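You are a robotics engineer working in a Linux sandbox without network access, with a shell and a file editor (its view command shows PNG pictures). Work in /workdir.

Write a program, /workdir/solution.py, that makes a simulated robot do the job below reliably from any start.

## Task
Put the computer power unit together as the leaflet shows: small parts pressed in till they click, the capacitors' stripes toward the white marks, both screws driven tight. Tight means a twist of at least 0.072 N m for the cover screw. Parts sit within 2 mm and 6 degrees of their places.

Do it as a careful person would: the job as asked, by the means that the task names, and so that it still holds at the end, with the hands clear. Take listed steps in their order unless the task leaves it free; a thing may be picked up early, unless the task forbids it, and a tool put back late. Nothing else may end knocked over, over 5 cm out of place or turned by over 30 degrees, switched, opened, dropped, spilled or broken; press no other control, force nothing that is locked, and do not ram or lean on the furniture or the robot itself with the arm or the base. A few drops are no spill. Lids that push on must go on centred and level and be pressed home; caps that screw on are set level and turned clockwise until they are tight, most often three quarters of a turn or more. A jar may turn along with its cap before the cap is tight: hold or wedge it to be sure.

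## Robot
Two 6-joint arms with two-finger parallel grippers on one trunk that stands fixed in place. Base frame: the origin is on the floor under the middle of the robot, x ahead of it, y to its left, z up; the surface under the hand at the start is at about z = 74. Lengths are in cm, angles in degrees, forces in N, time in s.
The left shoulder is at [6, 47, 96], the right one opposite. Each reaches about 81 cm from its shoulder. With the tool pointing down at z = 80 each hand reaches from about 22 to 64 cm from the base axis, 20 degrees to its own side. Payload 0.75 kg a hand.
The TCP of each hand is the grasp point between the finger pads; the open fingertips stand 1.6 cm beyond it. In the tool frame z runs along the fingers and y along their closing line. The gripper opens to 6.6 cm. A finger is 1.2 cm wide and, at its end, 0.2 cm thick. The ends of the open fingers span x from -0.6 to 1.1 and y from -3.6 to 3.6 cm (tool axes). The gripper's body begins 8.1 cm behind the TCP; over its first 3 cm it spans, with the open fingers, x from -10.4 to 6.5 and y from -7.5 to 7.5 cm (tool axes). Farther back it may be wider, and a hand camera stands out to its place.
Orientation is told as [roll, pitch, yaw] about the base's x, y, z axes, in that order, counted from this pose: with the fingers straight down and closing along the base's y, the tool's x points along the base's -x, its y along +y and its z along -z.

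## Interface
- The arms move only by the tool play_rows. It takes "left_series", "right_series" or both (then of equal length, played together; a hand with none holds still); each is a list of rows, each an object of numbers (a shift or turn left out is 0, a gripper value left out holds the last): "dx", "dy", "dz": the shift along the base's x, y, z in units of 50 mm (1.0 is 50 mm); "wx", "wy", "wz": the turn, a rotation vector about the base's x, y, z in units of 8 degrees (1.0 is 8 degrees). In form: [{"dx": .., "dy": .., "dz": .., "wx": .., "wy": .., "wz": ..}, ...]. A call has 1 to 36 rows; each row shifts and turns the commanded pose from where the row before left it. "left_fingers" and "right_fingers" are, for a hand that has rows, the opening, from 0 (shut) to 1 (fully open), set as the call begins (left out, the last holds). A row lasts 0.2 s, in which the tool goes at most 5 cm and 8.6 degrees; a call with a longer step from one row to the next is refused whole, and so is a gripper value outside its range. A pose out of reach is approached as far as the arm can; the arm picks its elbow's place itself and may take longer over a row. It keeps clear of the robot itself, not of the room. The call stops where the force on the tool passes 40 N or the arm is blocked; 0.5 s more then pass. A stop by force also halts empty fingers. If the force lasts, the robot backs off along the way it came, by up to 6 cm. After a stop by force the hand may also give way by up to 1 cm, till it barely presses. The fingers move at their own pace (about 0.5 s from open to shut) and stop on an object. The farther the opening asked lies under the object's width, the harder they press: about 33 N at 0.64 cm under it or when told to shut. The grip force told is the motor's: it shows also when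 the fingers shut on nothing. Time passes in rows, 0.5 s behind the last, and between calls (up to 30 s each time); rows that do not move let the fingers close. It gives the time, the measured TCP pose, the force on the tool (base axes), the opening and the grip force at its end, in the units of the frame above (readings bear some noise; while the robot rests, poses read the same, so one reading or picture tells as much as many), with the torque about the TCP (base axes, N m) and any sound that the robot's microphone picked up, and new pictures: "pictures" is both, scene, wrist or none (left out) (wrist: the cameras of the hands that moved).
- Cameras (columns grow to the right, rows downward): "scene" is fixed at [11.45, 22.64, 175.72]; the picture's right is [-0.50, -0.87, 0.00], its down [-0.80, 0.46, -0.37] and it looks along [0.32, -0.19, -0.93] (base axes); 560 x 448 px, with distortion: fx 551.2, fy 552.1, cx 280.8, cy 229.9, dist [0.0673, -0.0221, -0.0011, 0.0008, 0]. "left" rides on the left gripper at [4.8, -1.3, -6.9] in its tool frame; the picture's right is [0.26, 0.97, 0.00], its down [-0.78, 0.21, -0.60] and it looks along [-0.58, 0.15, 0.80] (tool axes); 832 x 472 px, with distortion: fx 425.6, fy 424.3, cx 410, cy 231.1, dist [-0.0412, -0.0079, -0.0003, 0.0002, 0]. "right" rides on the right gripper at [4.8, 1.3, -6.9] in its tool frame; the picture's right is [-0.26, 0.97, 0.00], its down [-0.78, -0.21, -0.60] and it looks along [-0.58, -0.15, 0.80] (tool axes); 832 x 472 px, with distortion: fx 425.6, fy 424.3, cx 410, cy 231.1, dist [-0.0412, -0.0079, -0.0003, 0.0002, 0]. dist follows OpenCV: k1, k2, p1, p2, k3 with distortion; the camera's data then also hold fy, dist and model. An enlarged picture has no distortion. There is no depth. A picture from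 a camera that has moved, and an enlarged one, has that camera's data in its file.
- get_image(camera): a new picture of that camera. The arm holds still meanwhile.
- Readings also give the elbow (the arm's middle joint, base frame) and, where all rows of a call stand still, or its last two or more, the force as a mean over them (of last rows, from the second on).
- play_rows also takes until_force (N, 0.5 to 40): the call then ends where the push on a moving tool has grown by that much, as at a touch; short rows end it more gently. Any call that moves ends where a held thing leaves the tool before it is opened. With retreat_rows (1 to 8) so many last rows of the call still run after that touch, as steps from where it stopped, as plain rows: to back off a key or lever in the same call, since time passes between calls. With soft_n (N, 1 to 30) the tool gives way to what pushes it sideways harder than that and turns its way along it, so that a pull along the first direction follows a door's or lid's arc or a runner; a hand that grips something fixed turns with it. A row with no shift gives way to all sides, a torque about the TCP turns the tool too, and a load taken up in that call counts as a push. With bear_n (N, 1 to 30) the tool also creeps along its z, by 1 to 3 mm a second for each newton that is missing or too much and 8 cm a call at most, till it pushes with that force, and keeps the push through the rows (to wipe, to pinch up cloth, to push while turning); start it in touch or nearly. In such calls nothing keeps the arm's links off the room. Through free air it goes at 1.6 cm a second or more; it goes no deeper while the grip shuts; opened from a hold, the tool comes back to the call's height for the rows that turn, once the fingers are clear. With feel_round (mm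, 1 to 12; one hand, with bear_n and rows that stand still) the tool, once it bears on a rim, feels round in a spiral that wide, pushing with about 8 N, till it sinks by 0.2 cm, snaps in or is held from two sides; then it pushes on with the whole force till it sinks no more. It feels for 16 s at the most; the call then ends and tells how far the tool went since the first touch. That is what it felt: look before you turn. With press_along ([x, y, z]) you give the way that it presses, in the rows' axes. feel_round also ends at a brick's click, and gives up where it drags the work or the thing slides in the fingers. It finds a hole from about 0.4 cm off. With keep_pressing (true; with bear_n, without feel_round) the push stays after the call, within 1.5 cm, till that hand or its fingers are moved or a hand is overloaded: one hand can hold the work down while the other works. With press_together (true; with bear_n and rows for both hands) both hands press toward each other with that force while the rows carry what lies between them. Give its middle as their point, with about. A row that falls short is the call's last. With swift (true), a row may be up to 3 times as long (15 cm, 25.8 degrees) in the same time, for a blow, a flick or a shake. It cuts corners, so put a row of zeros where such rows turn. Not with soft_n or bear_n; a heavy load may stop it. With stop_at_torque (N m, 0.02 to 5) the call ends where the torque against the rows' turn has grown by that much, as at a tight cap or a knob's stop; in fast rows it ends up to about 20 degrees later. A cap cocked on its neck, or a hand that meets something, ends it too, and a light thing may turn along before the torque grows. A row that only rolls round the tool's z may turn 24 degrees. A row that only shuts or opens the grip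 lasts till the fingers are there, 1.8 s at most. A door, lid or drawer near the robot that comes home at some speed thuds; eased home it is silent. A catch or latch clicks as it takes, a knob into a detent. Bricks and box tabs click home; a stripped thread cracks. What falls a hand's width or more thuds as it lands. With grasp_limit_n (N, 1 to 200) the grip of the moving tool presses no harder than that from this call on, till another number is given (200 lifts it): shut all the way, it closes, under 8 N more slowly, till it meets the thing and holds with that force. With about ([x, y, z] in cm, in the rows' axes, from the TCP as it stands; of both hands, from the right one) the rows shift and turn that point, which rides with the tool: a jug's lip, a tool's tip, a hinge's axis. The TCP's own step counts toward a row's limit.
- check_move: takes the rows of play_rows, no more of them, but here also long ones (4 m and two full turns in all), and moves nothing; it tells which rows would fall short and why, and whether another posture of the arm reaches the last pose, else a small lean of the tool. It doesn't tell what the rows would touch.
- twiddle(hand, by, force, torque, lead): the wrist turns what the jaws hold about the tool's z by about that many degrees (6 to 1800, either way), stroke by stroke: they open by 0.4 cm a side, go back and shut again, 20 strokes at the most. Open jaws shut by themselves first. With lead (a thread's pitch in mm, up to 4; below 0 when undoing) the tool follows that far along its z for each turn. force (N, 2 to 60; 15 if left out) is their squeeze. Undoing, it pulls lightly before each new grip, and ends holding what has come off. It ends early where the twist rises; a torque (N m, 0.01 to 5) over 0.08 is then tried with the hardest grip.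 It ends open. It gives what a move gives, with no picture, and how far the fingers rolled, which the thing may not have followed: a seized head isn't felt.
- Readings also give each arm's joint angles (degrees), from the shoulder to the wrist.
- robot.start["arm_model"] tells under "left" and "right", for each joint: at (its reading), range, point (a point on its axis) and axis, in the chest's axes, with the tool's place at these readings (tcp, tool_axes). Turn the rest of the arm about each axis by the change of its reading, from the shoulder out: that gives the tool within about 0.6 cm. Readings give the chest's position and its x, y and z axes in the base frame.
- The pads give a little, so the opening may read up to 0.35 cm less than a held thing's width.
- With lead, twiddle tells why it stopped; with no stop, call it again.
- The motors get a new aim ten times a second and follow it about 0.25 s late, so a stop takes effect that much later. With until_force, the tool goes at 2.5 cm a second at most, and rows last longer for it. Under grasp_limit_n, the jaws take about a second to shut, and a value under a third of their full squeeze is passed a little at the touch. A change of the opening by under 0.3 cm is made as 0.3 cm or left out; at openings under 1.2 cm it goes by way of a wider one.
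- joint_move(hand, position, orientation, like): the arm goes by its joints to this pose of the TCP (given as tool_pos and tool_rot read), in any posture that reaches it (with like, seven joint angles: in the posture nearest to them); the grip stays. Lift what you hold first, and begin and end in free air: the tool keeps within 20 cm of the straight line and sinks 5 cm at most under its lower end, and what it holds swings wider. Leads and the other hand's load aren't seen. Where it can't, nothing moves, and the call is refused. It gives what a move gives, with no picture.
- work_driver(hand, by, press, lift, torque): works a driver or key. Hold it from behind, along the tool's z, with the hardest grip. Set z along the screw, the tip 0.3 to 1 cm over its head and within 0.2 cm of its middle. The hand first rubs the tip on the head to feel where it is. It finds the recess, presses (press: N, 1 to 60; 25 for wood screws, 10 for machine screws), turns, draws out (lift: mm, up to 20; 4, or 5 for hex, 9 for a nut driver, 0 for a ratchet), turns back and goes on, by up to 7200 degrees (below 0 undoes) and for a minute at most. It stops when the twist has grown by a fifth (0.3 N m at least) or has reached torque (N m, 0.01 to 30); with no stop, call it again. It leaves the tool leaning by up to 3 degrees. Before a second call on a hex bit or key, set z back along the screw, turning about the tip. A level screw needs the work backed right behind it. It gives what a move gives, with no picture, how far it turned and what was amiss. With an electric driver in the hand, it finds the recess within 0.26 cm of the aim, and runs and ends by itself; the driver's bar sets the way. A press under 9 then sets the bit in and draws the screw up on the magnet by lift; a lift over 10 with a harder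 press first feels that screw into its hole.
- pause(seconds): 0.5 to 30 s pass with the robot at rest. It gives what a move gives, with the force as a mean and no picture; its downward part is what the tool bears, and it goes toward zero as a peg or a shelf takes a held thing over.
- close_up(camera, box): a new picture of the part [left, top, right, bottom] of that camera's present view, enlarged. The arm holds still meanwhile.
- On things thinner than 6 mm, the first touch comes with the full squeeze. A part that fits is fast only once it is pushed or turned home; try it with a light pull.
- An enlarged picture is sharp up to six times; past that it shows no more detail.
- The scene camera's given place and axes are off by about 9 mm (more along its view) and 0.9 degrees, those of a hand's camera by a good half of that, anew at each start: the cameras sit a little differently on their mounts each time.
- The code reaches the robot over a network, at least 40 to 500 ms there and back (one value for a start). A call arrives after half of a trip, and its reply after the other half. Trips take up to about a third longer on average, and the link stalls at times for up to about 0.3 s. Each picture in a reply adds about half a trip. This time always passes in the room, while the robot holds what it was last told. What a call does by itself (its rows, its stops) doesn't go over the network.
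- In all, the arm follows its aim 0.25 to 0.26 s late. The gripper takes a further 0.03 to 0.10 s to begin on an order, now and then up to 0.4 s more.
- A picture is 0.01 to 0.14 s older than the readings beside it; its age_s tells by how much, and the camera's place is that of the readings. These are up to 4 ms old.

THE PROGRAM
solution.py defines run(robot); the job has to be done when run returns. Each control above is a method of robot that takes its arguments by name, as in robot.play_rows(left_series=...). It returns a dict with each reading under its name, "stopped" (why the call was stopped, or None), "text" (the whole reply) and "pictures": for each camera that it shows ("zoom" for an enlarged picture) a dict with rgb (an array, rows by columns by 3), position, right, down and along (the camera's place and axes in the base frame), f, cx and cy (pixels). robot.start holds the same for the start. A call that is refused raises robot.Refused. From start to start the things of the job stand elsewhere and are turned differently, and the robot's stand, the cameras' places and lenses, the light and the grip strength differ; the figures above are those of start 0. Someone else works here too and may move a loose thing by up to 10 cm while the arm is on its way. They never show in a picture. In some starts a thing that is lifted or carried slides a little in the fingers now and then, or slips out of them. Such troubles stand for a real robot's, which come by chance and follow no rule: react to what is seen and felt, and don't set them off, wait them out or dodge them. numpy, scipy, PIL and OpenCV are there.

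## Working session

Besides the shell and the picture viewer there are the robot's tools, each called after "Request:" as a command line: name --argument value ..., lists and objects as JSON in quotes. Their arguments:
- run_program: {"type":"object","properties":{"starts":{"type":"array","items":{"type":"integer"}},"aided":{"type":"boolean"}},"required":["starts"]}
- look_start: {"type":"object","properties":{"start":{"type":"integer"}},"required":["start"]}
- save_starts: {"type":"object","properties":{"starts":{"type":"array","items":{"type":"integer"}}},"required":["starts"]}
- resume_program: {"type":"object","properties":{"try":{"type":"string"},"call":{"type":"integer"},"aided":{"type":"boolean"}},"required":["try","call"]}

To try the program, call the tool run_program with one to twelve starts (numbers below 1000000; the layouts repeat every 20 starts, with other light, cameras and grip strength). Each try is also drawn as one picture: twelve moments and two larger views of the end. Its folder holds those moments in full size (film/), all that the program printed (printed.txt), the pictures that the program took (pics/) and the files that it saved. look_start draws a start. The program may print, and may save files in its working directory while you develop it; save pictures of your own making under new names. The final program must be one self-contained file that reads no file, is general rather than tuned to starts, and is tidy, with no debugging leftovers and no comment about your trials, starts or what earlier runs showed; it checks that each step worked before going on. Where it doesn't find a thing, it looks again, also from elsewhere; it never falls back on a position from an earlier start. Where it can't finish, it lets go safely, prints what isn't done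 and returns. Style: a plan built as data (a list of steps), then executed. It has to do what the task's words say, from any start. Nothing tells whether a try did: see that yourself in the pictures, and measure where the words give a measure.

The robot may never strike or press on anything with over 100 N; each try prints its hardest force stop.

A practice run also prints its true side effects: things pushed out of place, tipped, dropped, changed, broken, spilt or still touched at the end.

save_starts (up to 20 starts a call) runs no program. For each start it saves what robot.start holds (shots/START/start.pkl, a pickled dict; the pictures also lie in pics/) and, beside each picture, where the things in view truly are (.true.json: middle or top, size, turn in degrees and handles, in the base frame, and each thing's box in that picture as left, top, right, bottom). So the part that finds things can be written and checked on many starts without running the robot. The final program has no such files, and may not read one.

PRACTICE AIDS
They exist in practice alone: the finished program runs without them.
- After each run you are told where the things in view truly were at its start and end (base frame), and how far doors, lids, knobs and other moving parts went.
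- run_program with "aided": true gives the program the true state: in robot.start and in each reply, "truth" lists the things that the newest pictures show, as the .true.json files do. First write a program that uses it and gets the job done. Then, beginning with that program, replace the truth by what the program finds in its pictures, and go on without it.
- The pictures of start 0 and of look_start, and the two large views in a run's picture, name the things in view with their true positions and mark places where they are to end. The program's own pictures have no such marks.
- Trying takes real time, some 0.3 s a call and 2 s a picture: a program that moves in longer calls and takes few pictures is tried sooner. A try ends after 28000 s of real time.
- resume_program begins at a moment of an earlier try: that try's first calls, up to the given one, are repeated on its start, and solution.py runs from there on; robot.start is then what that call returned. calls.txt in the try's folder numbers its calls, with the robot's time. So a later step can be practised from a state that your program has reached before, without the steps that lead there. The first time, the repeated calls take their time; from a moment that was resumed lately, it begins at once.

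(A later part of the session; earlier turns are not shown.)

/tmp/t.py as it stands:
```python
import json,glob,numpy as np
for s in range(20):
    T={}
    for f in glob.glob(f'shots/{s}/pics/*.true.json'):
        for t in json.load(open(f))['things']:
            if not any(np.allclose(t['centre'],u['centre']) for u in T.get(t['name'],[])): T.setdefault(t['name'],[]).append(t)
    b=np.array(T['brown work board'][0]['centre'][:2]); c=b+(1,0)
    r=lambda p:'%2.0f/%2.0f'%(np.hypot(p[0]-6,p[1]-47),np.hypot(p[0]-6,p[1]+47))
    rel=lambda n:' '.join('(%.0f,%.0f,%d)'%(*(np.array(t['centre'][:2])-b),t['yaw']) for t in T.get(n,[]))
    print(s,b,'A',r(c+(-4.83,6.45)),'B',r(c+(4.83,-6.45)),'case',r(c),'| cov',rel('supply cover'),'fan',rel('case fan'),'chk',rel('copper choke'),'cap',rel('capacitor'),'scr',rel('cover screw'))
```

```bash
cd /workdir && cat src/e_arm.py src/c_models.py
```

```text
# ---------------------------------------------------------------- arms

SIDES = {'left': 1, 'right': -1}
FULL_OPENING = 6.6
ROW_SHIFT, ROW_TURN = 5.0, 8.0
FRICTION_BAND = np.array([0.2, 0.58, 0.24, 0.06, 0.05, 0.15])
ROCKING = np.array([0, 0, 0, 0, 0, 1.2])
GRAVITY_SAG = np.array([0.0, -1.4, -0.2, 0.0, 0.0, 0.0])
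STIFFNESS = np.array([0.75, 4.6, 4.0, 0.52, 0.85, 0.18])
WANDER = np.array([0.05, 0.05, 0.05, 0.2, 0.2, 0.2])


class Trouble(Exception):
    """A step went wrong; the text tells how."""


def camera_pose(picture):
    axes = np.c_[picture['right'], picture['down'], picture['along']]
    return pose(picture['position'], Rotation.from_matrix(axes).as_matrix())


def as_row(step):
    return dict(zip(('dx', 'dy', 'dz', 'wx', 'wy', 'wz'), (step / np.repeat([ROW_SHIFT, ROW_TURN], 3)).tolist()))


def rows_between(start, end):
    step = gap(start, end)
    count = int(max(norm(step[:3]) / ROW_SHIFT, norm(step[3:]) / ROW_TURN) / 0.95) + 1
    return [as_row(step / count)] * count


class Motors:
    """Drives an arm by its joint readings.

    A joint moves only once its command is ahead of it by its friction band. That
    lead is tracked, and is added to each move in the way that the joint has to go.
    """

    def __init__(self, robot, side):
        self.robot, self.side = robot, side
        self.kinematics = Kinematics((6.0, 47.0 * SIDES[side], 96.0), -SIDES[side])
        self.lead, self.push, self.clicked = np.zeros(6), np.zeros(6), False
        self.read(robot.start)

    def read(self, reply):
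        side = self.side
        rotation = Rotation.from_euler('xyz', reply[side + '_tool_rot'], degrees=True).as_matrix() @ DOWN
        self.reply = reply
        self.locate(pose(reply[side + '_tool_pos'], rotation))
        self.opening = reply[side + '_gripper_width']
        self.force = np.array(reply.get(side + '_mean force', reply[side + '_force']))
        self.clicked |= 'snap' in reply['text'] or 'click' in reply['text']

    def locate(self, reading):
        self.reading, self.joints = reading, self.kinematics.backward(reading)

    def crept(self, note, news):
        """Note where the arm is after it has stood still: its joints creep towards the command meanwhile."""
        command = self.joints + self.lead
        note(news)
        self.lead = command - self.joints

    def leverage(self, joints):
        """How much each joint is loaded, against a hand that is 50 cm out."""
        return np.array([1, norm((self.kinematics.forward(joints)[:3, 3] - self.kinematics.shoulder)[:2]) / 50, 1, 1, 1, 1])

    def rows(self, commands):
        tools = [self.kinematics.forward(q + GRAVITY_SAG * self.leverage(q)) for q in [self.joints + self.lead, *commands]]
        return [row for start, end in zip(tools, tools[1:]) for row in rows_between(start, end)]

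    def play(self, commands, fine=False, **options):
        """Lead the command through these joint angles; tells whether every row was played.

        The robot ignores steps under about a millimetre, so fine moves rock the hand a little as they go.
        """
        if not np.isfinite(commands).all():
            raise Trouble(f'the {self.side} hand cannot reach that far')
        if fine:
            commands = [q + ROCKING * (-1)**k for k, q in enumerate(commands + commands[-1:])] + commands[-1:]
        rows = self.rows(commands)
        for first in range(0, len(rows), 36):
            self.read(self.robot.play_rows(**{self.side + '_series': rows[first:first + 36]}, **options))
            if self.reply['stopped'] or 'out of reach' in self.reply['text']:
                self.lead, self.push = np.zeros(6), np.zeros(6)
                return False
        self.lead = commands[-1] - self.joints
        return True

    def follow(self, path, touching=False, pushes=None, **options):
        """Move along these joint angles, with a further lead for each if it is to push; tells whether every row was played."""
        band = FRICTION_BAND * self.leverage(path[-1])
        lead, way, commands = self.lead - self.push, np.zeros(6), []
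        last = turned = self.joints
        for joints in path:
            now = np.where(np.abs(joints - last) > 0.03, np.sign(joints - last), 0)
            turned = np.where(now * way < 0, last, turned)
            way, last = np.where(now, now, way), np.where(now, joints, last)
            lead = np.where(now, now * np.maximum(band, now * lead), lead)
            commands.append(joints + lead)
        pushes = np.zeros((len(commands), 6)) if pushes is None else pushes
        commands, self.push = list(commands + pushes), pushes[-1]
        if not self.play(commands + commands[-1:], **options):
            return False
        if not touching:
            self.lead = np.where((self.joints - turned) * way > 0.1, way * band, self.lead)
        return True

    def ease(self):
        """Have the next move begin without the lead that has built up against something."""
        self.push = self.lead

    def set_opening(self, width, wait=3):
        fingers = {self.side + '_fingers': float(np.clip(width / FULL_OPENING, 0, 1))}
        self.play([self.joints + self.lead] * wait, **fingers)

    def gape(self):
        """The true gap between the fingers; the reading is less while they squeeze."""
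        return self.opening + 0.15 * (self.reply[self.side + '_finger_force'] > 15)

    def may_reach(self, joints):
        """Whether the robot finds this posture clear of its own body."""
        tools = [self.kinematics.forward(q) for q in np.linspace(self.joints, joints, 8)]
        rows = [as_row(gap(start, end)) for start, end in zip(tools, tools[1:])]
        return "robot's body" not in self.robot.check_move(**{self.side + '_series': rows})['text']


class Arm(Motors):
    """An arm in the world's axes. A Kalman filter learns, from each look, where the hand truly is.

    Its state holds four errors of six numbers each: of the robot's stand, of the
    joint readings, of the hand on the wrist, and a small rest that wanders as the arm moves.
    """

    def __init__(self, robot, side):
        self.errors, self.stand = np.zeros(24), np.eye(4)
        self.doubt = spread_of(1.5, 1.5, 1, 0.4, 0.4, 2, *[2.0] * 6, *[0.12] * 3, *[0.7] * 3, *WANDER)
        self.reading, self.failed_poses = None, []
        super().__init__(robot, side)
        self.mount = self.told_mount = inverse(self.reading) @ camera_pose(robot.start['pictures'][side])

    def locate(self, reading):
        before = self.reading
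        super().locate(reading)
        if before is not None:
            kept = math.exp(-norm(gap(before, self.reading) / np.repeat([8.0, 25.0], 3)))
            fade = np.r_[np.ones(18), np.full(6, kept)]
            self.errors *= fade
            self.doubt *= np.outer(fade, fade)
            self.doubt[18:, 18:] += (1 - kept**2) * spread_of(*WANDER)

    def ends(self):
        stand, _, hand, wander = self.errors.reshape(4, 6)
        return nudged(np.eye(4), stand) @ self.stand, nudged(np.eye(4), hand + wander)

    def tool(self, joints=None):
        stand, hand = self.ends()
        return stand @ self.kinematics.forward((self.joints if joints is None else joints) + self.errors[6:12]) @ hand

    def joints_for(self, tools):
        stand, hand = self.ends()
        return self.kinematics.backward(inverse(stand) @ tools @ inverse(hand)) - self.errors[6:12]

    def jacobian(self, joints=None):
        joints = self.joints if joints is None else joints
        return both(self.ends()[0]) @ self.kinematics.jacobian(joints + self.errors[6:12])

    def spine(self):
        """Points along the hand and the forearm."""
        tool, points, _ = self.kinematics.chain(self.joints + self.errors[6:12])
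        return carry(self.ends()[0], np.linspace([tool[:3, 3], points[3]], points[[3, 2]], 4).reshape(-1, 3))

    def sensitivity(self):
        tool = self.tool()
        return np.hstack([lever(tool[:3, 3]), self.jacobian(), both(tool), both(tool)])

    def belief(self):
        rows = self.sensitivity()
        return Belief(self.side, 'world', self.tool(), rows @ self.doubt @ rows.T)

    def learn(self, belief):
        """Take over what a fit made of this arm's own belief."""
        rows, before = self.sensitivity(), self.belief().spread
        gain = self.doubt @ rows.T @ np.linalg.inv(before)
        for _ in range(3):
            self.errors += gain @ gap(self.tool(), belief.mean)
        self.doubt -= gain @ (before - belief.spread) @ gain.T
# ---------------------------------------------------------------- the kit
# The world's origin is the middle of the work board's top, with x away from the
# robot. Each part is drawn as it stands in the finished unit.


BOARD_HOLES = [(-5.61, 4.05), (-5.61, -4.05), (1.83, 4.05), (5.61, -4.05)]
BOARD_SEAT = (0, 0.64, 1.08)
RINGS = [(4.35, 2.67), (4.35, -0.84)]
CHOKE_SOCKET = (-0.57, 2.96)
CARD_SLOT = (-3.38, -0.93)
FUSE_CLIPS = (-5.29, 1.37)
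SCREW_HOLE = (-4.83, 6.47)
SPARE_RINGS = [(-5.99, 13.96), (-5.99, 19.97)]
SPARE_SOCKET = (-6.0, 26.5)
SCREW_STANDS = [(-9.01, -13.51), (-9.01, -18.51)]
DRIVER_STAND = (-9.03, -31.04)
FAN_SLOT = (-2.2, -5.99)


def flared_ring(at, foot, top, height, paint):
    """A ring; foot and top give its inner and outer radius."""
    return lathe([(foot[1], 0), (top[1], height), (top[0], height), (foot[0], 0)], paint, (*at, 0))


def tray(at, levels, paint):
    """An oblong socket; levels give half sizes and height, up the outside and down the inside."""
    points = np.array([(sx * a, sy * b, z) for a, b, z in levels for sx, sy in ((1, -1), (1, 1), (-1, 1), (-1, -1))])
    faces = [(len(points) - 4, len(points) - 3, len(points) - 2), (len(points) - 4, len(points) - 2, len(points) - 1)]
    for a in range(len(points) - 4):
        b = a // 4 * 4 + (a + 1) % 4
        faces += [(a, b, b + 4), (a, b + 4, a + 4)]
    return [(points + (*at, 0), np.array(faces), paint)]


def leaf(half_width, levels, paint):
    """A bent strip; levels give its inner x, outer x and height."""
    return [solid for low, high in zip(levels, levels[1:]) for solid in
            hull([(x, y, level[2]) for level in (low, high) for x in level[:2] for y in (-half_width, half_width)], paint)]


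def mirrored(solids):
    return [(points * (1, -1, 1), faces[:, ::-1], paint) for points, faces, paint in solids]


def bench_solids():
    solids = box((-15, 15), (-38, 38), (-1.15, 0), 'brown')
    solids += twice(sheet_at((14.16, 14.25), (-36, 36), 0.01, 'line'))
    solids += twice(sheet_at((-13, 13), (37.15, 37.25), 0.01, 'line'))
    fence = box((7.37, 8.07), (-7.57, 7.57), (0, 0.54), 'grey')
    fence += box((-8.08, 8.08), (7.62, 8.32), (0, 0.47), 'grey')
    solids += placed(twice(fence), (1, 0, 0))
    solids += placed(twice(box((-4, 4), (2.24, 3.21), (0, 1.12), 'grey')), (6, 16.97, 0))
    for at in SPARE_RINGS:
        solids += flared_ring(at, (1.16, 1.35), (1.3, 1.43), 0.4, 'grey')
    solids += tray(SPARE_SOCKET, [(1.46, 1.07, 0), (1.47, 1.08, 0.68), (1.47, 1.08, 0.68), (1.22, 0.78, 0.22)], 'grey')
    bracket = box((4.07, 4.38), (0.52, 1.63), (0, 0.78), 'grey') + box((3.26, 4.38), (1.33, 1.63), (0, 0.78), 'grey')
    solids += placed(twice(bracket + mirrored(bracket)), (6.03, 27.99, 0))
    for at in SCREW_STANDS:
        solids += flared_ring(at, (0.22, 0.51), (0.22, 0.66), 0.64, 'grey')
    solids += flared_ring(DRIVER_STAND, (0.59, 1.29), (0.76, 1.3), 7.54, 'grey')
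    clip = twice(leaf(0.25, [(0.39, 0.52, 0), (0.39, 0.52, 1.11), (0.45, 0.55, 1.36)], 'steel'))
    stop = leaf(0.31, [(1.72, 1.82, 0), (1.72, 1.82, 1.24), (1.75, 1.85, 1.37)], 'steel')
    solids += placed(twice(placed(clip, (0, 1.3, 0)) + placed(stop, rotation=90 * Z)), (-11.49, 17, 0))
    wall = leaf(1.42, [(0.36, 0.59, 0), (0.36, 0.59, 1.88)], 'grey')
    stop = leaf(0.43, [(1.74, 1.97, 0), (1.74, 1.97, 0.75)], 'grey')
    floor = box((-0.4, 0.4), (-1.75, 1.75), (0, 0.28), 'label')
    return solids + placed(twice(wall + placed(stop, rotation=90 * Z)) + floor, (-11.51, 26.51, 0))


def case_solids():
    solids = box((-7.21, 7.21), (-7.3, 7.3), (0, 0.19), 'steel')
    outline = [(6.94, 0), (6.94, 7.72), (6.61, 8.31)]
    solids += twice(hull([(s * x, y, z) for x, z in outline for s in (-1, 1) for y in (7.29, 7.51)], 'steel'))
    solids += sheet_at((-6.52, 6.52), (-4.26, 5.53), 0.27, 'ivory')
    for x, y in BOARD_HOLES:
        peg = [(0.46, 0.32), (0.46, 0.92), (0.2, 0.92), (0.2, 1.52), (0.08, 1.87), (0, 1.87)]
        solids += lathe(peg, 'white', (x, y + BOARD_SEAT[1], 0), 12)
    tab = placed(box((-0.9, 0.9), (-0.91, 0.82), (-0.200, 0), 'steel') + dot(0, 0, 0.01, 0.27, 'hole'), (0, 0, 8.29))
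    solids += twice(placed(tab, (*SCREW_HOLE, 0)))
    guide = placed(leaf(1.38, [(4.11, 4.32, 0.14), (4.11, 4.32, 4.43), (4.2, 4.38, 4.92)], 'black'), (0, -0.01, 0))
    lip = leaf(0.53, [(1.44, 1.62, 0.23), (1.44, 1.62, 4.57), (1.5, 1.64, 4.97)], 'black')
    guide += placed(lip, (3.83, 0, 0), 90 * Z)
    solids += placed(guide + [(p * (-1, 1, 1), f[:, ::-1], c) for p, f, c in guide], (*FAN_SLOT, 0))
    solids += rounded_box((3.04, 6.2), (-7.75, -5.6), (2.04, 4.4), 0.19, 'black')
    return solids + box((3.84, 5.38), (-7.8, -7.53), (5.37, 6.38), 'red')


def board_solids():
    solids = box((-6.15, 6.15), (-4.6, 4.6), (-0.26, 0), 'ochre')
    for x, y in BOARD_HOLES:
        solids += dot(x, y, 0.01, 0.24, 'hole')
    for x, y in RINGS:
        solids += patch([(x - 1.33, y, 0.01), (x - 2.18, y + 0.75, 0.01), (x - 2.18, y - 0.75, 0.01)], 'white')
        solids += flared_ring((x, y), (1.19, 1.32), (1.24, 1.36), 0.47, 'black')
    solids += tray(CHOKE_SOCKET, [(1.38, 0.91, 0), (1.41, 1.01, 0.63), (1.41, 0.9, 0.63), (1.18, 0.76, 0.06)], 'ivory')
    solids += tray(CARD_SLOT, [(0.39, 1.77, 0), (0.42, 1.92, 0.71), (0.42, 1.92, 0.71), (0.13, 1.72, 0.05)], 'ivory')
    clip = twice(leaf(0.25, [(0.38, 0.51, 0), (0.38, 0.51, 1.12), (0.44, 0.53, 1.32)], 'brass'))
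    stop = leaf(0.3, [(1.71, 1.81, 0), (1.71, 1.81, 1.0), (1.74, 1.83, 1.24)], 'brass')
    solids += placed(twice(placed(clip, (0, 1.3, 0)) + placed(stop, rotation=90 * Z)), (*FUSE_CLIPS, 0))
    solids += rounded_box((-1.55, 1.37), (-1.75, 0.47), (0.53, 3.93), 0.150, 'yellow')
    solids += rounded_box((-1.22, 0.98), (-2.12, 0.83), (0.24, 3.86), 0.100, 'slate')
    solids += box((-1.36, 1.16), (-2.13, 0.76), (0, 0.42), 'black')
    solids += box((-4.57, 4.66), (-3.83, -3.55), (0, 4.22), 'steel')
    for x in np.linspace(-4.48, 4.58, 12):
        solids += box((x - 0.090, x + 0.090), (-4.54, -3.86), (0, 4.2), 'steel')
    for x in (-1.21, 1.22):
        solids += box((x - 0.48, x + 0.48), (-3.51, -3.18), (0.31, 2.01), 'black')
    for x, y in ((-5.29, -1.84), (-4.99, -2.84)):
        solids += post(x, y, 0.35, (0, 0.82), 'blue', 16) + dot(x, y, 1.12, 0.38, 'silver')
    return solids


def fuse_solids():
    end = post(0, 0, 0.32, (0.98, 1.71), 'steel', 16)
    solids = post(0, 0, 0.31, (-0.98, 0.98), 'ivory', 16) + end + placed(end, rotation=180 * X)
    return placed(solids, rotation=90 * X)


def choke_solids():
    angles = np.linspace(-np.pi, np.pi, 11)
    ring = lathe([(0.88 + 0.48 * np.cos(a), 0.53 * np.sin(a)) for a in angles], 'copper', sides=20)
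    return box((-1.1, 1.1), (-0.71, 0.71), (0, 0.6), 'black') + placed(ring, (0, 0, 1.95), 90 * X)


def card_solids():
    solids = box((-0.09, 0.09), (-1.8, 1.8), (0.61, 4.63), 'green') + box((-0.09, 0.09), (-1.76, 1.76), (0, 0.61), 'brass')
    for y in (-0.8, 0.8):
        for z in (1.88, 3.7):
            solids += box((-0.26, 0.26), (y - 0.49, y + 0.49), (z - 0.39, z + 0.39), 'black')
    return solids


def capacitor_solids():
    profile = [(0, 0), (0.99, 0), (1.08, 0.1), (1.08, 3.89), (1.03, 3.99), (0, 3.99)]
    arc = [turn(angle * Z) @ -X for angle in np.linspace(-23.5, 23.5, 5)]
    stripe = [radius * way + z * Z for way in arc for radius, z in ((1.110, 0.3), (1.110, 4.030), (0.76, 0.3), (0.76, 4.030))]
    return lathe(profile, 'blue', sides=32) + dot(0, 0, 4.01, 0.79, 'silver') + hull(stripe, 'grey')


def fan_solids():
    outline = [(sx * (3.61 + 0.38 * np.cos(a)), y, 4.02 + sz * (3.61 + 0.38 * np.sin(a)))
               for sx in (-1, 1) for sz in (-1, 1) for a in np.linspace(0, np.pi / 2, 5) for y in (-1.26, 1.26)]
    return hull(outline, 'black') + placed(dot(0, 0, 1.31, 1.26, 'orange'), (0, 0, 4.09), -90 * X)


def cover_solids():
    solids = placed(box((-7.19, 7.19), (-7.81, 7.81), (-0.150, 0), 'slate') + twice(dot(*SCREW_HOLE, 0.01, 0.3, 'hole')), (0, 0, 7.76))
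    side = box((7.09, 7.21), (-7.5, 7.5), (0, 7.700), 'slate')
    side += patch([(7.250, -5.03, 1.45), (7.250, 5.03, 1.45), (7.250, 5.03, 6.48), (7.250, -5.03, 6.48)], 'label')
    for y in np.linspace(-3.26, 3.26, 12):
        solids += sheet_at((-1.46, 1.46), (y - 0.130, y + 0.130), 9.260, 'black')
    return solids + twice(side) + rounded_box((-2.08, 2.08), (-4.16, 4.16), (7.600, 9.250), 0.150, 'slate')


def screw_solids():
    return lathe([(0, -0.06), (0.08, -0.06), (0.24, 0.08), (0.24, 1.18), (0.44, 1.18), (0.44, 1.46), (0.34, 1.56), (0, 1.56)],
                 'zinc')


def driver_solids():
    solids = lathe([(0, 0), (0.12, 0), (0.28, 0.42), (0.28, 1.57)], 'black', sides=16)
    solids += lathe([(0.28, 1.56), (0.28, 10.400)], 'steel', sides=16)
    solids += lathe([(0, 10.31), (0.9, 10.31), (1.3, 10.85), (1.2, 12.76)], 'orange')
    solids += lathe([(1.25, 12.76), (1.38, 13.27), (1.62, 15.14), (1.62, 18.84)], 'black')
    return solids + lathe([(1.64, 18.84), (1.65, 19.2), (1.56, 19.92), (0.93, 20.4), (0, 20.55)], 'orange')


def finger_solids():
    """The finger on the tool's +y side, with its tip on the plane y = 0."""
    tip = [(-0.2, 0, 1.600), (0.800, 0, 1.600), (-0.2, 0.16, 1.600), (0.800, 0.16, 1.600)]
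    root = [(-2.01, 0.5, -3.600), (2.01, 0.49, -3.600)]
    root += [(-1.900, 2.300, -3.600), (1.82, 2.48, -3.600)]
    return hull(tip + root, 'black')


def knuckle_solids():
    root = corners((-2.000, 2.000), (0.500, 2.400), [-3.600])
    return hull(np.vstack([root, corners((-2.800, 2.800), (0.550, 3.200), (-7, -4.500))]), 'black')
```

```bash
cd /workdir && cat dev/full.py dev/mk.py dev/t.py dev/ed.py; ls runs | tail -30
```

```text
def short(T): return '(%.2f %.2f %.2f|%.0f %.0f %.0f)'%(*T[:3,3],*turn_vector(T))
import builtins
TRACE=[]
def print(*a,**k):
    t=' '.join(map(str,a)); TRACE.append(t)
    if not t.startswith(('  [','SNAP','Done','Not done')) and TRACE.count(t)==1: builtins.print(t[:1500 if 'Traceback' in t else 90],flush=True)
def trace(robot):
    G=globals()
    def say(*a): print('  [%d t%.0f]'%(len(robot.log)+robot.base,next((r['time'] for n,k,r in reversed(robot.log) if 'time' in r),0)),*a,flush=True)
    def wrap(owner,name,tell):
        old=owner[name] if isinstance(owner,dict) else getattr(owner,name)
        def new(*a,**k):
            t=time.process_time(); r=old(*a,**k); m=tell(r,time.process_time()-t,*a,**k)
            if m: say(m)
            return r
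        owner.__setitem__(name,new) if isinstance(owner,dict) else setattr(owner,name,new)
    def look(fit,t,S,arm,around=None,wide=True,focus=None,enough=0):
        s='look %s%s reg %.2f/%d'%(arm.side[0],'w'*wide+'z'*(around is not None),*fit.support('world',*fit.riders('case')))
        if focus: s+=' %s %.2f/%d %s'%(focus,*fit.support(focus),short(inverse(S.pose_of('case'))@S.pose_of(focus)))
        if focus and S.hold and S.hold.name==focus: s+=' ray %s'%unit(S.pose_of(focus)[:3,3]-(arm.tool()@arm.mount)[:3,3])
        return s+' pic %s'%fit.views[-1].index
    wrap(Scene,'look',look)
    wrap(Scene,'forget',lambda r,t,S,n:'FORGET '+n)
    wrap(G,'spot_part',lambda r,t,S,a,v,n:r and 'spotted %s %s'%(n,short(S.pose_of(n))))
    wrap(G,'plan_move',lambda m,t,S,n,*a:m and 'PLAN %s %s lean %.0f>%.0f w%.1f final %s to %s cpu %.0f'%(n,m.arm.side,*[math.degrees(math.acos(min(1,-(p@m.grasp.tool)[2,2]))) for p in (S.pose_of(n),m.target)],m.grasp.width,m.final,short(m.target),t))
    wrap(G,'trim',lambda r,t,a,g,p,*x:'trim left %s'%tip_error(a,g,p))
    wrap(G,'lower',lambda r,t,a,g,p,*x:'lower left %s F %s'%(tip_error(a,g,p),a.force))
    wrap(G,'press',lambda r,t,a,p,m:'pressed clicked %d'%a.clicked)
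    wrap(G,'touch_down',lambda r,t,a,g,p:'touch left %s F %s'%(tip_error(a,g,p),a.force))
    wrap(Motors,'ease',lambda r,t,a:'ease at %s F %s'%(a.tool()[:3,3],a.force))
    wrap(Hold,'pick',lambda r,t,H:'picked %s opening %.2f'%(H.name,H.arm.opening))
    wrap(G,'plan_fetch',lambda m,t,S,n:m and 'FETCH %s %s %s w%.1f span %.1f'%(n,m.arm.side,short(S.pose_of(n)@m.grasp.tool),m.grasp.width,m.grasp.span))
    wrap(G,'travel',lambda r,t,S,a,g,o=None:'travel %s %s q %s cpu %.1f'%(a.side,short(a.tool()),np.round(a.joints).astype(int),t))
    wrap(G,'examine',lambda r,t,S,n:'examined %s %s'%(n,short(S.pose_of(n))))
    wrap(G,'sits_right',lambda r,t,S,a,n,f:'sits_right %s %s'%(r,short(S.beliefs[n].mean)))
    wrap(G,'best_stroke',lambda r,t,*a:len(a[1])>8 and 'stroke %s'%(r,))
    wrap(G,'reckon_screw',lambda r,t,S,n,turned:'turned %.0f'%turned)
    wrap(Motors,'play',lambda r,t,a,*x,**k:(not r or 'heard' in a.reply['text']) and 'PLAY %s %s: %s'%(a.side,r,' | '.join(l for l in a.reply['text'].split('\n') if any(w in l for w in ('heard','stop','reach')))[:200]))
    tw=Driver.twists
    def twists(D,c,first,span,force):
        got=[]
        try:
            for x in tw(D,c,first,span,force): got.append(x[1]); yield x
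        finally: say('twists from',first,'F',force,np.array(got))
    Driver.twists=twists
    wrap(Driver,'stroke',lambda r,t,*a:'STROKE %s'%(r,))
    wrap(Driver,'seat',lambda r,t,D,head,angle:'seated %s'%(D.scene.pose_of('driver')[:3,3]-head()))
def run(robot):
    robot=Recorder(robot); instrument(robot); trace(robot)
    try:
        if 'STATE' in globals(): S=restore(robot,STATE); S.last_seen=getattr(S,'last_seen',{})
        else: S=Scene(robot)
        def snapped(k,f):
            def g(S,*a):
                try: f(S,*a)
                except Exception as e:
                    if not isinstance(e,Trouble): print(traceback.format_exc()[-900:])
                    raise
                snapshot(S,'s%d'%k)
            return g
        carry_out(S,[(t,snapped(k,f),*a) for k,(t,f,*a) in enumerate(PLAN) if FIRST<=k<=LAST])
    except Exception: print(traceback.format_exc()[-1500:])
    robot.save(); open('trace.txt','w').write('\n'.join(TRACE)+'\n')
"""mk.py [RUN SNAP] [last]: traced build of solution.py; with RUN and SNAP (sK) it resumes after that plan step."""
import sys,pickle,glob,base64,zlib,subprocess
a=sys.argv[1:]; text=''; first=0; x=[p for p in a if p.endswith('.py')]; a=[p for p in a if p not in x]
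if len(a)>=2:
    run,name=a[:2]; a=a[2:]
    R=pickle.load(open(sorted(glob.glob(f'/workdir/runs/{run}*'))[0]+'/rec.pkl','rb'))
    n=[n for n in R['notes'] if n['tag']=='snap' and n['name']==name][-1]
    base=R.get('base',0)+n['call']; first=int(name[1:])+1 if name[1:].isdigit() else 0
    text='import base64,zlib\nSTATE=pickle.loads(zlib.decompress(base64.b64decode(%r)))\nRecorder.base=%d\n'%(base64.b64encode(zlib.compress(pickle.dumps(n['state']))),base)
    print('resume at call',base)
open('/workdir/dev/state.py','w').write(text+'FIRST,LAST=%d,%d\n'%(first,int(a[0]) if a else 99))
subprocess.run(['python3','build.py','dev/rec.py','dev/hooks.py','dev/state.py','dev/full.py',*x],cwd='/workdir')
exec(open('/workdir/dev/off.py').read())
exec(open('/workdir/dev/rec.py').read()); exec(open('/workdir/dev/hooks.py').read())
def scene_at(run,name):
    R=loadrec(run); n=[n for n in R['notes'] if n['tag']=='snap' and n['name']==name][-1]
    rep=[r for c,k,r in R['log'][:n['call']] if 'left_tool_pos' in r][-1]
    return restore(Fake({'start':rep}),n['state'])
class Frozen(Scene):
    def __init__(s,note):
        s.P=note['poses']; s.arms={k:None for k in SIDES}; s.hold=None
        s.beliefs={n:Belief(n,p,inverse(s.P[p])@s.P[n],spread_of(.1,.1,.1,2,2,2)) for n,p in note['parents'].items()}
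    def pose_of(s,n): return s.P[n] if n in SIDES else Scene.pose_of(s,n)
def view_of(R,note,k=0): return View(picof(R,note['pics'][k]),note['side'],note['mount'],finger_bodies(note['side'],note['gape'],True))
def crop(v,poses,p,r=3.0,size=200):
    px=v.project(poses,np.array([p],float))[0]; d=norm(v.camera(poses)[:3,3]-p); h=max(int(r*v.f/d),4)
    M=np.float32([[size/2/h,0,size/2-px[0]*size/2/h],[0,size/2/h,size/2-px[1]*size/2/h]]); return cv2.warpAffine(v.rgb,M,(size,size),flags=cv2.INTER_CUBIC)
def all_pics(R): return [q for n,k,r in R['log'] for q in r['pictures'].values()]
def zooms_after(R,note):
    """enlarged pictures taken right after a look, from the same place"""
    out=[]; 
    for n,k,r in R['log'][note['call']:]:
        if n!='close_up': break
        out.append(View(picof(R,r['pictures']['zoom']),note['side'],note['mount'],finger_bodies(note['side'],note['gape'],True)))
    return out
def short(T): return '(%.2f %.2f %.2f|%.0f %.0f %.0f)'%(*T[:3,3],*turn_vector(T))
def zoomin(R,n,name,at=(0,0,0.4),size=(400,300),k=-1,scale=1.0,dots=True):
    f=refit(R,n).draw()
    for d in f.drawings: d.match(f.poses,4*d.view.zoom); d.pull(f.poses,f.names,0.8)
    v=f.views[k]; im=overlay(f.drawings[k],f.poses) if dots else v.rgb
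    px=v.project(f.poses,carry(f.poses[name],np.array([at],float)))[0]
    M=np.float32([[scale,0,size[0]/2-px[0]*scale],[0,scale,size[1]/2-px[1]*scale]]); return cv2.warpAffine(im,M,size,flags=cv2.INTER_AREA)
def note_of(R,pic): return [n for n in looks(R) if pic in n['pics']][-1]
def scene_after(run,snap,pic):
    """the scene of a snapshot, with poses and readings as of a later look"""
    R=loadrec(run); S=scene_at(run,snap); n=note_of(R,pic); P=n['poses']
    rep=[r for c,k,r in R['log'][:n['call']] if 'left_tool_pos' in r][-1]
    for a in S.arms.values():
        a.read(rep); a.stand=P[a.side]@inverse(a.tool())@a.ends()[0]; a.errors[:6]=0
    S.beliefs={k:Belief(k,p,inverse(P[p])@P[k],spread_of(.1,.1,.1,2,2,2)) for k,p in n['parents'].items()}
    return R,S
def sub(f,a,b,n=1):
    f='/workdir/'+f; s=open(f).read(); assert s.count(a)>=1,(f,a); open(f,'w').write(s.replace(a,b) if n==0 else s.replace(a,b,n))
def between(f,a,b,new):
    f='/workdir/'+f; s=open(f).read(); i=s.index(a); j=s.index(b,i) if b else len(s); open(f,'w').write(s[:i]+new+s[j:])
039_start29
039_start30
039_start31
040_start1
041_start23
042_start31
043_start32
043_start33
043_start34
043_start35
043_start36
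043_start37
043_start38
043_start39
043_start40
043_start41
043_start42
043_start43
044_start44
044_start45
044_start46
044_start47
044_start48
044_start49
044_start50
044_start51
044_start52
044_start53
044_start54
044_start55
```

```bash
cd /workdir && sed -n 1,75p src/a_geom.py && sed -n 1,30p src/b_mesh.py && cat dev/hooks.py dev/rec.py dev/off.py | head -120
```

```text
import contextlib
import itertools
import math
from collections import namedtuple

import cv2
import numpy as np
from scipy.spatial import ConvexHull
from scipy.spatial.transform import Rotation

# ---------------------------------------------------------------- geometry
# Lengths are in cm and angles in degrees; a pose is a 4 x 4 matrix.

X, Y, Z = np.eye(3)


def turn(vector):
    """Rotation matrix of a rotation vector."""
    return cv2.Rodrigues(np.radians(np.asarray(vector, float)))[0]


def turn_vector(matrix):
    return Rotation.from_matrix(matrix[:3, :3]).as_rotvec(degrees=True)


def pose(position=(0, 0, 0), rotation=None):
    result = np.eye(4)
    result[:3, 3] = position
    if rotation is not None:
        result[:3, :3] = rotation
    return result


def inverse(p):
    return pose(-p[:3, :3].T @ p[:3, 3], p[:3, :3].T)


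def carry(p, points):
    return np.asarray(points, float) @ p[:3, :3].T + p[:3, 3]


def shifted(p, shift):
    return pose(p[:3, 3] + shift, p[:3, :3])


def nudged(p, step):
    """The pose shifted by step[:3] and turned about its own origin by step[3:]."""
    return pose(p[:3, 3] + step[:3], turn(step[3:]) @ p[:3, :3])


def gap(a, b):
    """The step that takes pose a to pose b."""
    return np.r_[b[:3, 3] - a[:3, 3], turn_vector(b[:3, :3] @ a[:3, :3].T)]


def norm(vector):
    return float(np.linalg.norm(vector))


def unit(vector):
    return np.asarray(vector, float) / max(norm(vector), 1e-12)


def wrapped(angle):
    return (angle + 180.0) % 360.0 - 180.0


def heading(vector):
    return math.degrees(math.atan2(vector[1], vector[0]))


DOWN = turn(180 * Y)


def tool_rotation(yaw, lean=0.0, roll=0.0):
# ---------------------------------------------------------------- shapes
# A solid is (vertices, triangles, paint). A paint is a colour and whether it
# looks alike in every light, which bare metal does not.

PAINTS = {
    'brown': (100, 79, 66, True), 'grey': (160, 160, 160, True), 'black': (30, 30, 31, True),
    'slate': (62, 62, 66, True), 'ochre': (160, 115, 45, True), 'yellow': (205, 170, 30, True),
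    'ivory': (205, 200, 182, True), 'white': (215, 215, 215, True), 'blue': (34, 46, 88, True),
    'green': (40, 95, 50, True), 'orange': (215, 105, 45, True), 'red': (170, 35, 30, True),
    'copper': (145, 114, 42, True), 'line': (135, 115, 98, True), 'table': (140, 140, 138, False),
    'steel': (150, 150, 150, False), 'brass': (170, 125, 40, False), 'hole': (60, 55, 50, False),
    'silver': (150, 145, 140, False), 'zinc': (112, 108, 104, False), 'label': (125, 122, 115, False),
}


def hull(points, paint):
    points = np.asarray(points, float)
    shell = ConvexHull(points)
    faces = shell.simplices.copy()
    a, b, c = (points[faces[:, k]] for k in range(3))
    inward = np.einsum('ij,ij->i', np.cross(b - a, c - a), shell.equations[:, :3]) < 0
    faces[inward] = faces[inward, ::-1]
    return [(points, faces, paint)]


def corners(xs, ys, zs):
    return np.array([(x, y, z) for x in xs for y in ys for z in zs], float)


CUBE_FACES = hull(corners((0, 1), (0, 1), (0, 1)), None)[0][1]
def instrument(robot):
    old=Scene.adopt
    def adopt(S,arm,fit):
        robot.note('look',side=arm.side,poses=fit.poses,before=S.poses(),mount=arm.mount,gape=arm.gape(),pics=[v.index for v in fit.views],support={n:fit.support(n) for n in fit.poses},parents={n:b.parent for n,b in S.beliefs.items()})
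        old(S,arm,fit)
    Scene.adopt=adopt
    init=View.__init__
    def vinit(v,picture,*a,**k): init(v,picture,*a,**k); v.index=picture.get('index')
    View.__init__=vinit
def snapshot(S,tag):
    st=dict(beliefs={n:tuple(b) for n,b in S.beliefs.items()},extra={k:v for k,v in vars(S).items() if k not in('robot','arms','beliefs','hold')},
            hold={k:(tuple(v) if k=='grasp' else v) for k,v in vars(S.hold).items() if k not in ('scene','arm','helper')} if S.hold else None,
            arms={s:{k:v for k,v in vars(a).items() if k not in('robot','kinematics','reply')} for s,a in S.arms.items()},
            wide={s:{k:v for k,v in S.robot.start['pictures'][s].items() if k!='rgb'} for s in S.arms})
    S.robot.note('snap',name=tag,state=st); print('SNAP',tag,'call',len(S.robot.log)+S.robot.base)
def restore(robot,st):
    robot.start=dict(robot.start); robot.start['pictures']={s:dict(p,rgb=np.zeros((472,832,3),np.uint8)) for s,p in st['wide'].items()}
    S=Scene(robot); S.beliefs={n:Belief(*b) for n,b in st['beliefs'].items()}; vars(S).update(st['extra'])
    if st.get('hold'):
        S.hold=Driver.__new__(Driver); vars(S.hold).update({k:(Grasp(*v) if k=='grasp' else v) for k,v in st['hold'].items()},scene=S,arm=S.arms['right'],helper=S.arms['left'])
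    for s,a in S.arms.items():
        vars(a).update(st['arms'][s])
        if 'told_mount' not in st['arms'][s]: a.told_mount=TOLD0[s]
        a.crept(a.read,robot.start)
    return S
Recorder.base=0
TOLD0={s:np.array(m) for s,m in {'left': [[0.25665787185464833, -0.7741103248157537, -0.578688121382054, 4.804037574830012], [0.9665022860761922, 0.20572887299101522, 0.1534567099456418, -1.2480795429292542], [0.00026043144404004664, -0.5986892648373568, 0.8009813333305389, -6.905846829617829], [0.0, 0.0, 0.0, 1.0]], 'right': [[-0.25620152866852064, -0.7746355652753939, -0.5781872687273419, 4.755389290191996], [0.9666227621871533, -0.2059967606978659, -0.1523344025611542, 1.2461388001309643], [-0.0011010583957298762, -0.5979172815636428, 0.801557054786465, -6.911006496128863], [0.0, 0.0, 0.0, 1.0]]}.items()}
import pickle,time,traceback,copy
np.set_printoptions(precision=2,suppress=True,linewidth=200)
class Recorder:
    def __init__(s,robot):
        s.robot=robot; s.start=robot.start; s.Refused=robot.Refused; s.log=[]; s.notes=[]; s.npic=0; s.t0=time.time(); s.inside=0
    def __getattr__(s,name):
        if name.startswith('__'): raise AttributeError(name)
        def call(**k):
            t=time.time(); r=getattr(s.robot,name)(**k); s.inside+=time.time()-t
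            for p in (r.get('pictures') or {}).values(): p['index']=s.npic; s.npic+=1
            s.log.append((name,k,slim(r))); return r
        return call
    def note(s,tag,**k): s.notes.append(dict(tag=tag,call=len(s.log),**copy.deepcopy(k)))
    def save(s):
        pickle.dump(dict(base=s.base,start=slim(s.start),log=s.log,notes=s.notes),open('rec.pkl','wb'))
        print('calls',len(s.log),'pics',s.npic,'real %.0f s, robot %.0f s'%(time.time()-s.t0,s.inside))
def slim(r):
    r=dict(r); r['pictures']={c:{k:v for k,v in p.items() if k!='rgb'} for c,p in (r.get('pictures') or {}).items()}; return r
exec(open('/workdir/dev/env.py').read())
class Fake:
    def __init__(s,R): s.start=R['start']
def truth_of(R):
    T={}
    for r in [R['start']]+[l[2] for l in R['log']]:
        for t in r.get('truth') or []:
            if not any(u['centre']==t['centre'] for u in T.get(t['name'],[])): T.setdefault(t['name'],[]).append(t)
    return T
def survey_views(R):
    """yields (scene, arm, tag, picture) in order, with readings set"""
    S=Scene(Fake(R)); notes={n['call']:n for n in R['notes']}
    for i,(name,k,r) in enumerate(R['log']):
        for a in S.arms.values():
            if name=='play_rows' and a.side+'_series' in k: a.read(r)
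        if i+1 in notes:
            n=notes[i+1]; a=S.arms[n['side']]
            if n['tag']=='high': a.mount=n['mount']
            yield S,a,n['tag'],picof(R,r['pictures'][a.side])
def register(S,a,pic,R):
    own=View(pic,'base',a.reading@a.mount); p=R['start']['pictures']['scene']; sc=View(p,'base',camera_pose(p))
    v=View(pic,a.side,a.mount,finger_bodies(a.side,a.opening,True)); out=[]
    for stand in (inverse(locate_bench([own])),inverse(locate_bench([own,sc])),S.arms['left'].ends()[0]):
        a.stand=stand
        f=S.fit(a,[v]); f.search(a.side,a.belief().spread,(16,8,4)).refine(12,8,5,4); out.append((f.support()[0],stand,f))
        if out[-1][0]>0.68: break
    _,a.stand,f=max(out,key=lambda o:o[0]); return f
KIND={'supply cover':'cover','case fan':'fan','capacitor':'capacitor','copper choke':'choke','cover screw':'screw'}
```

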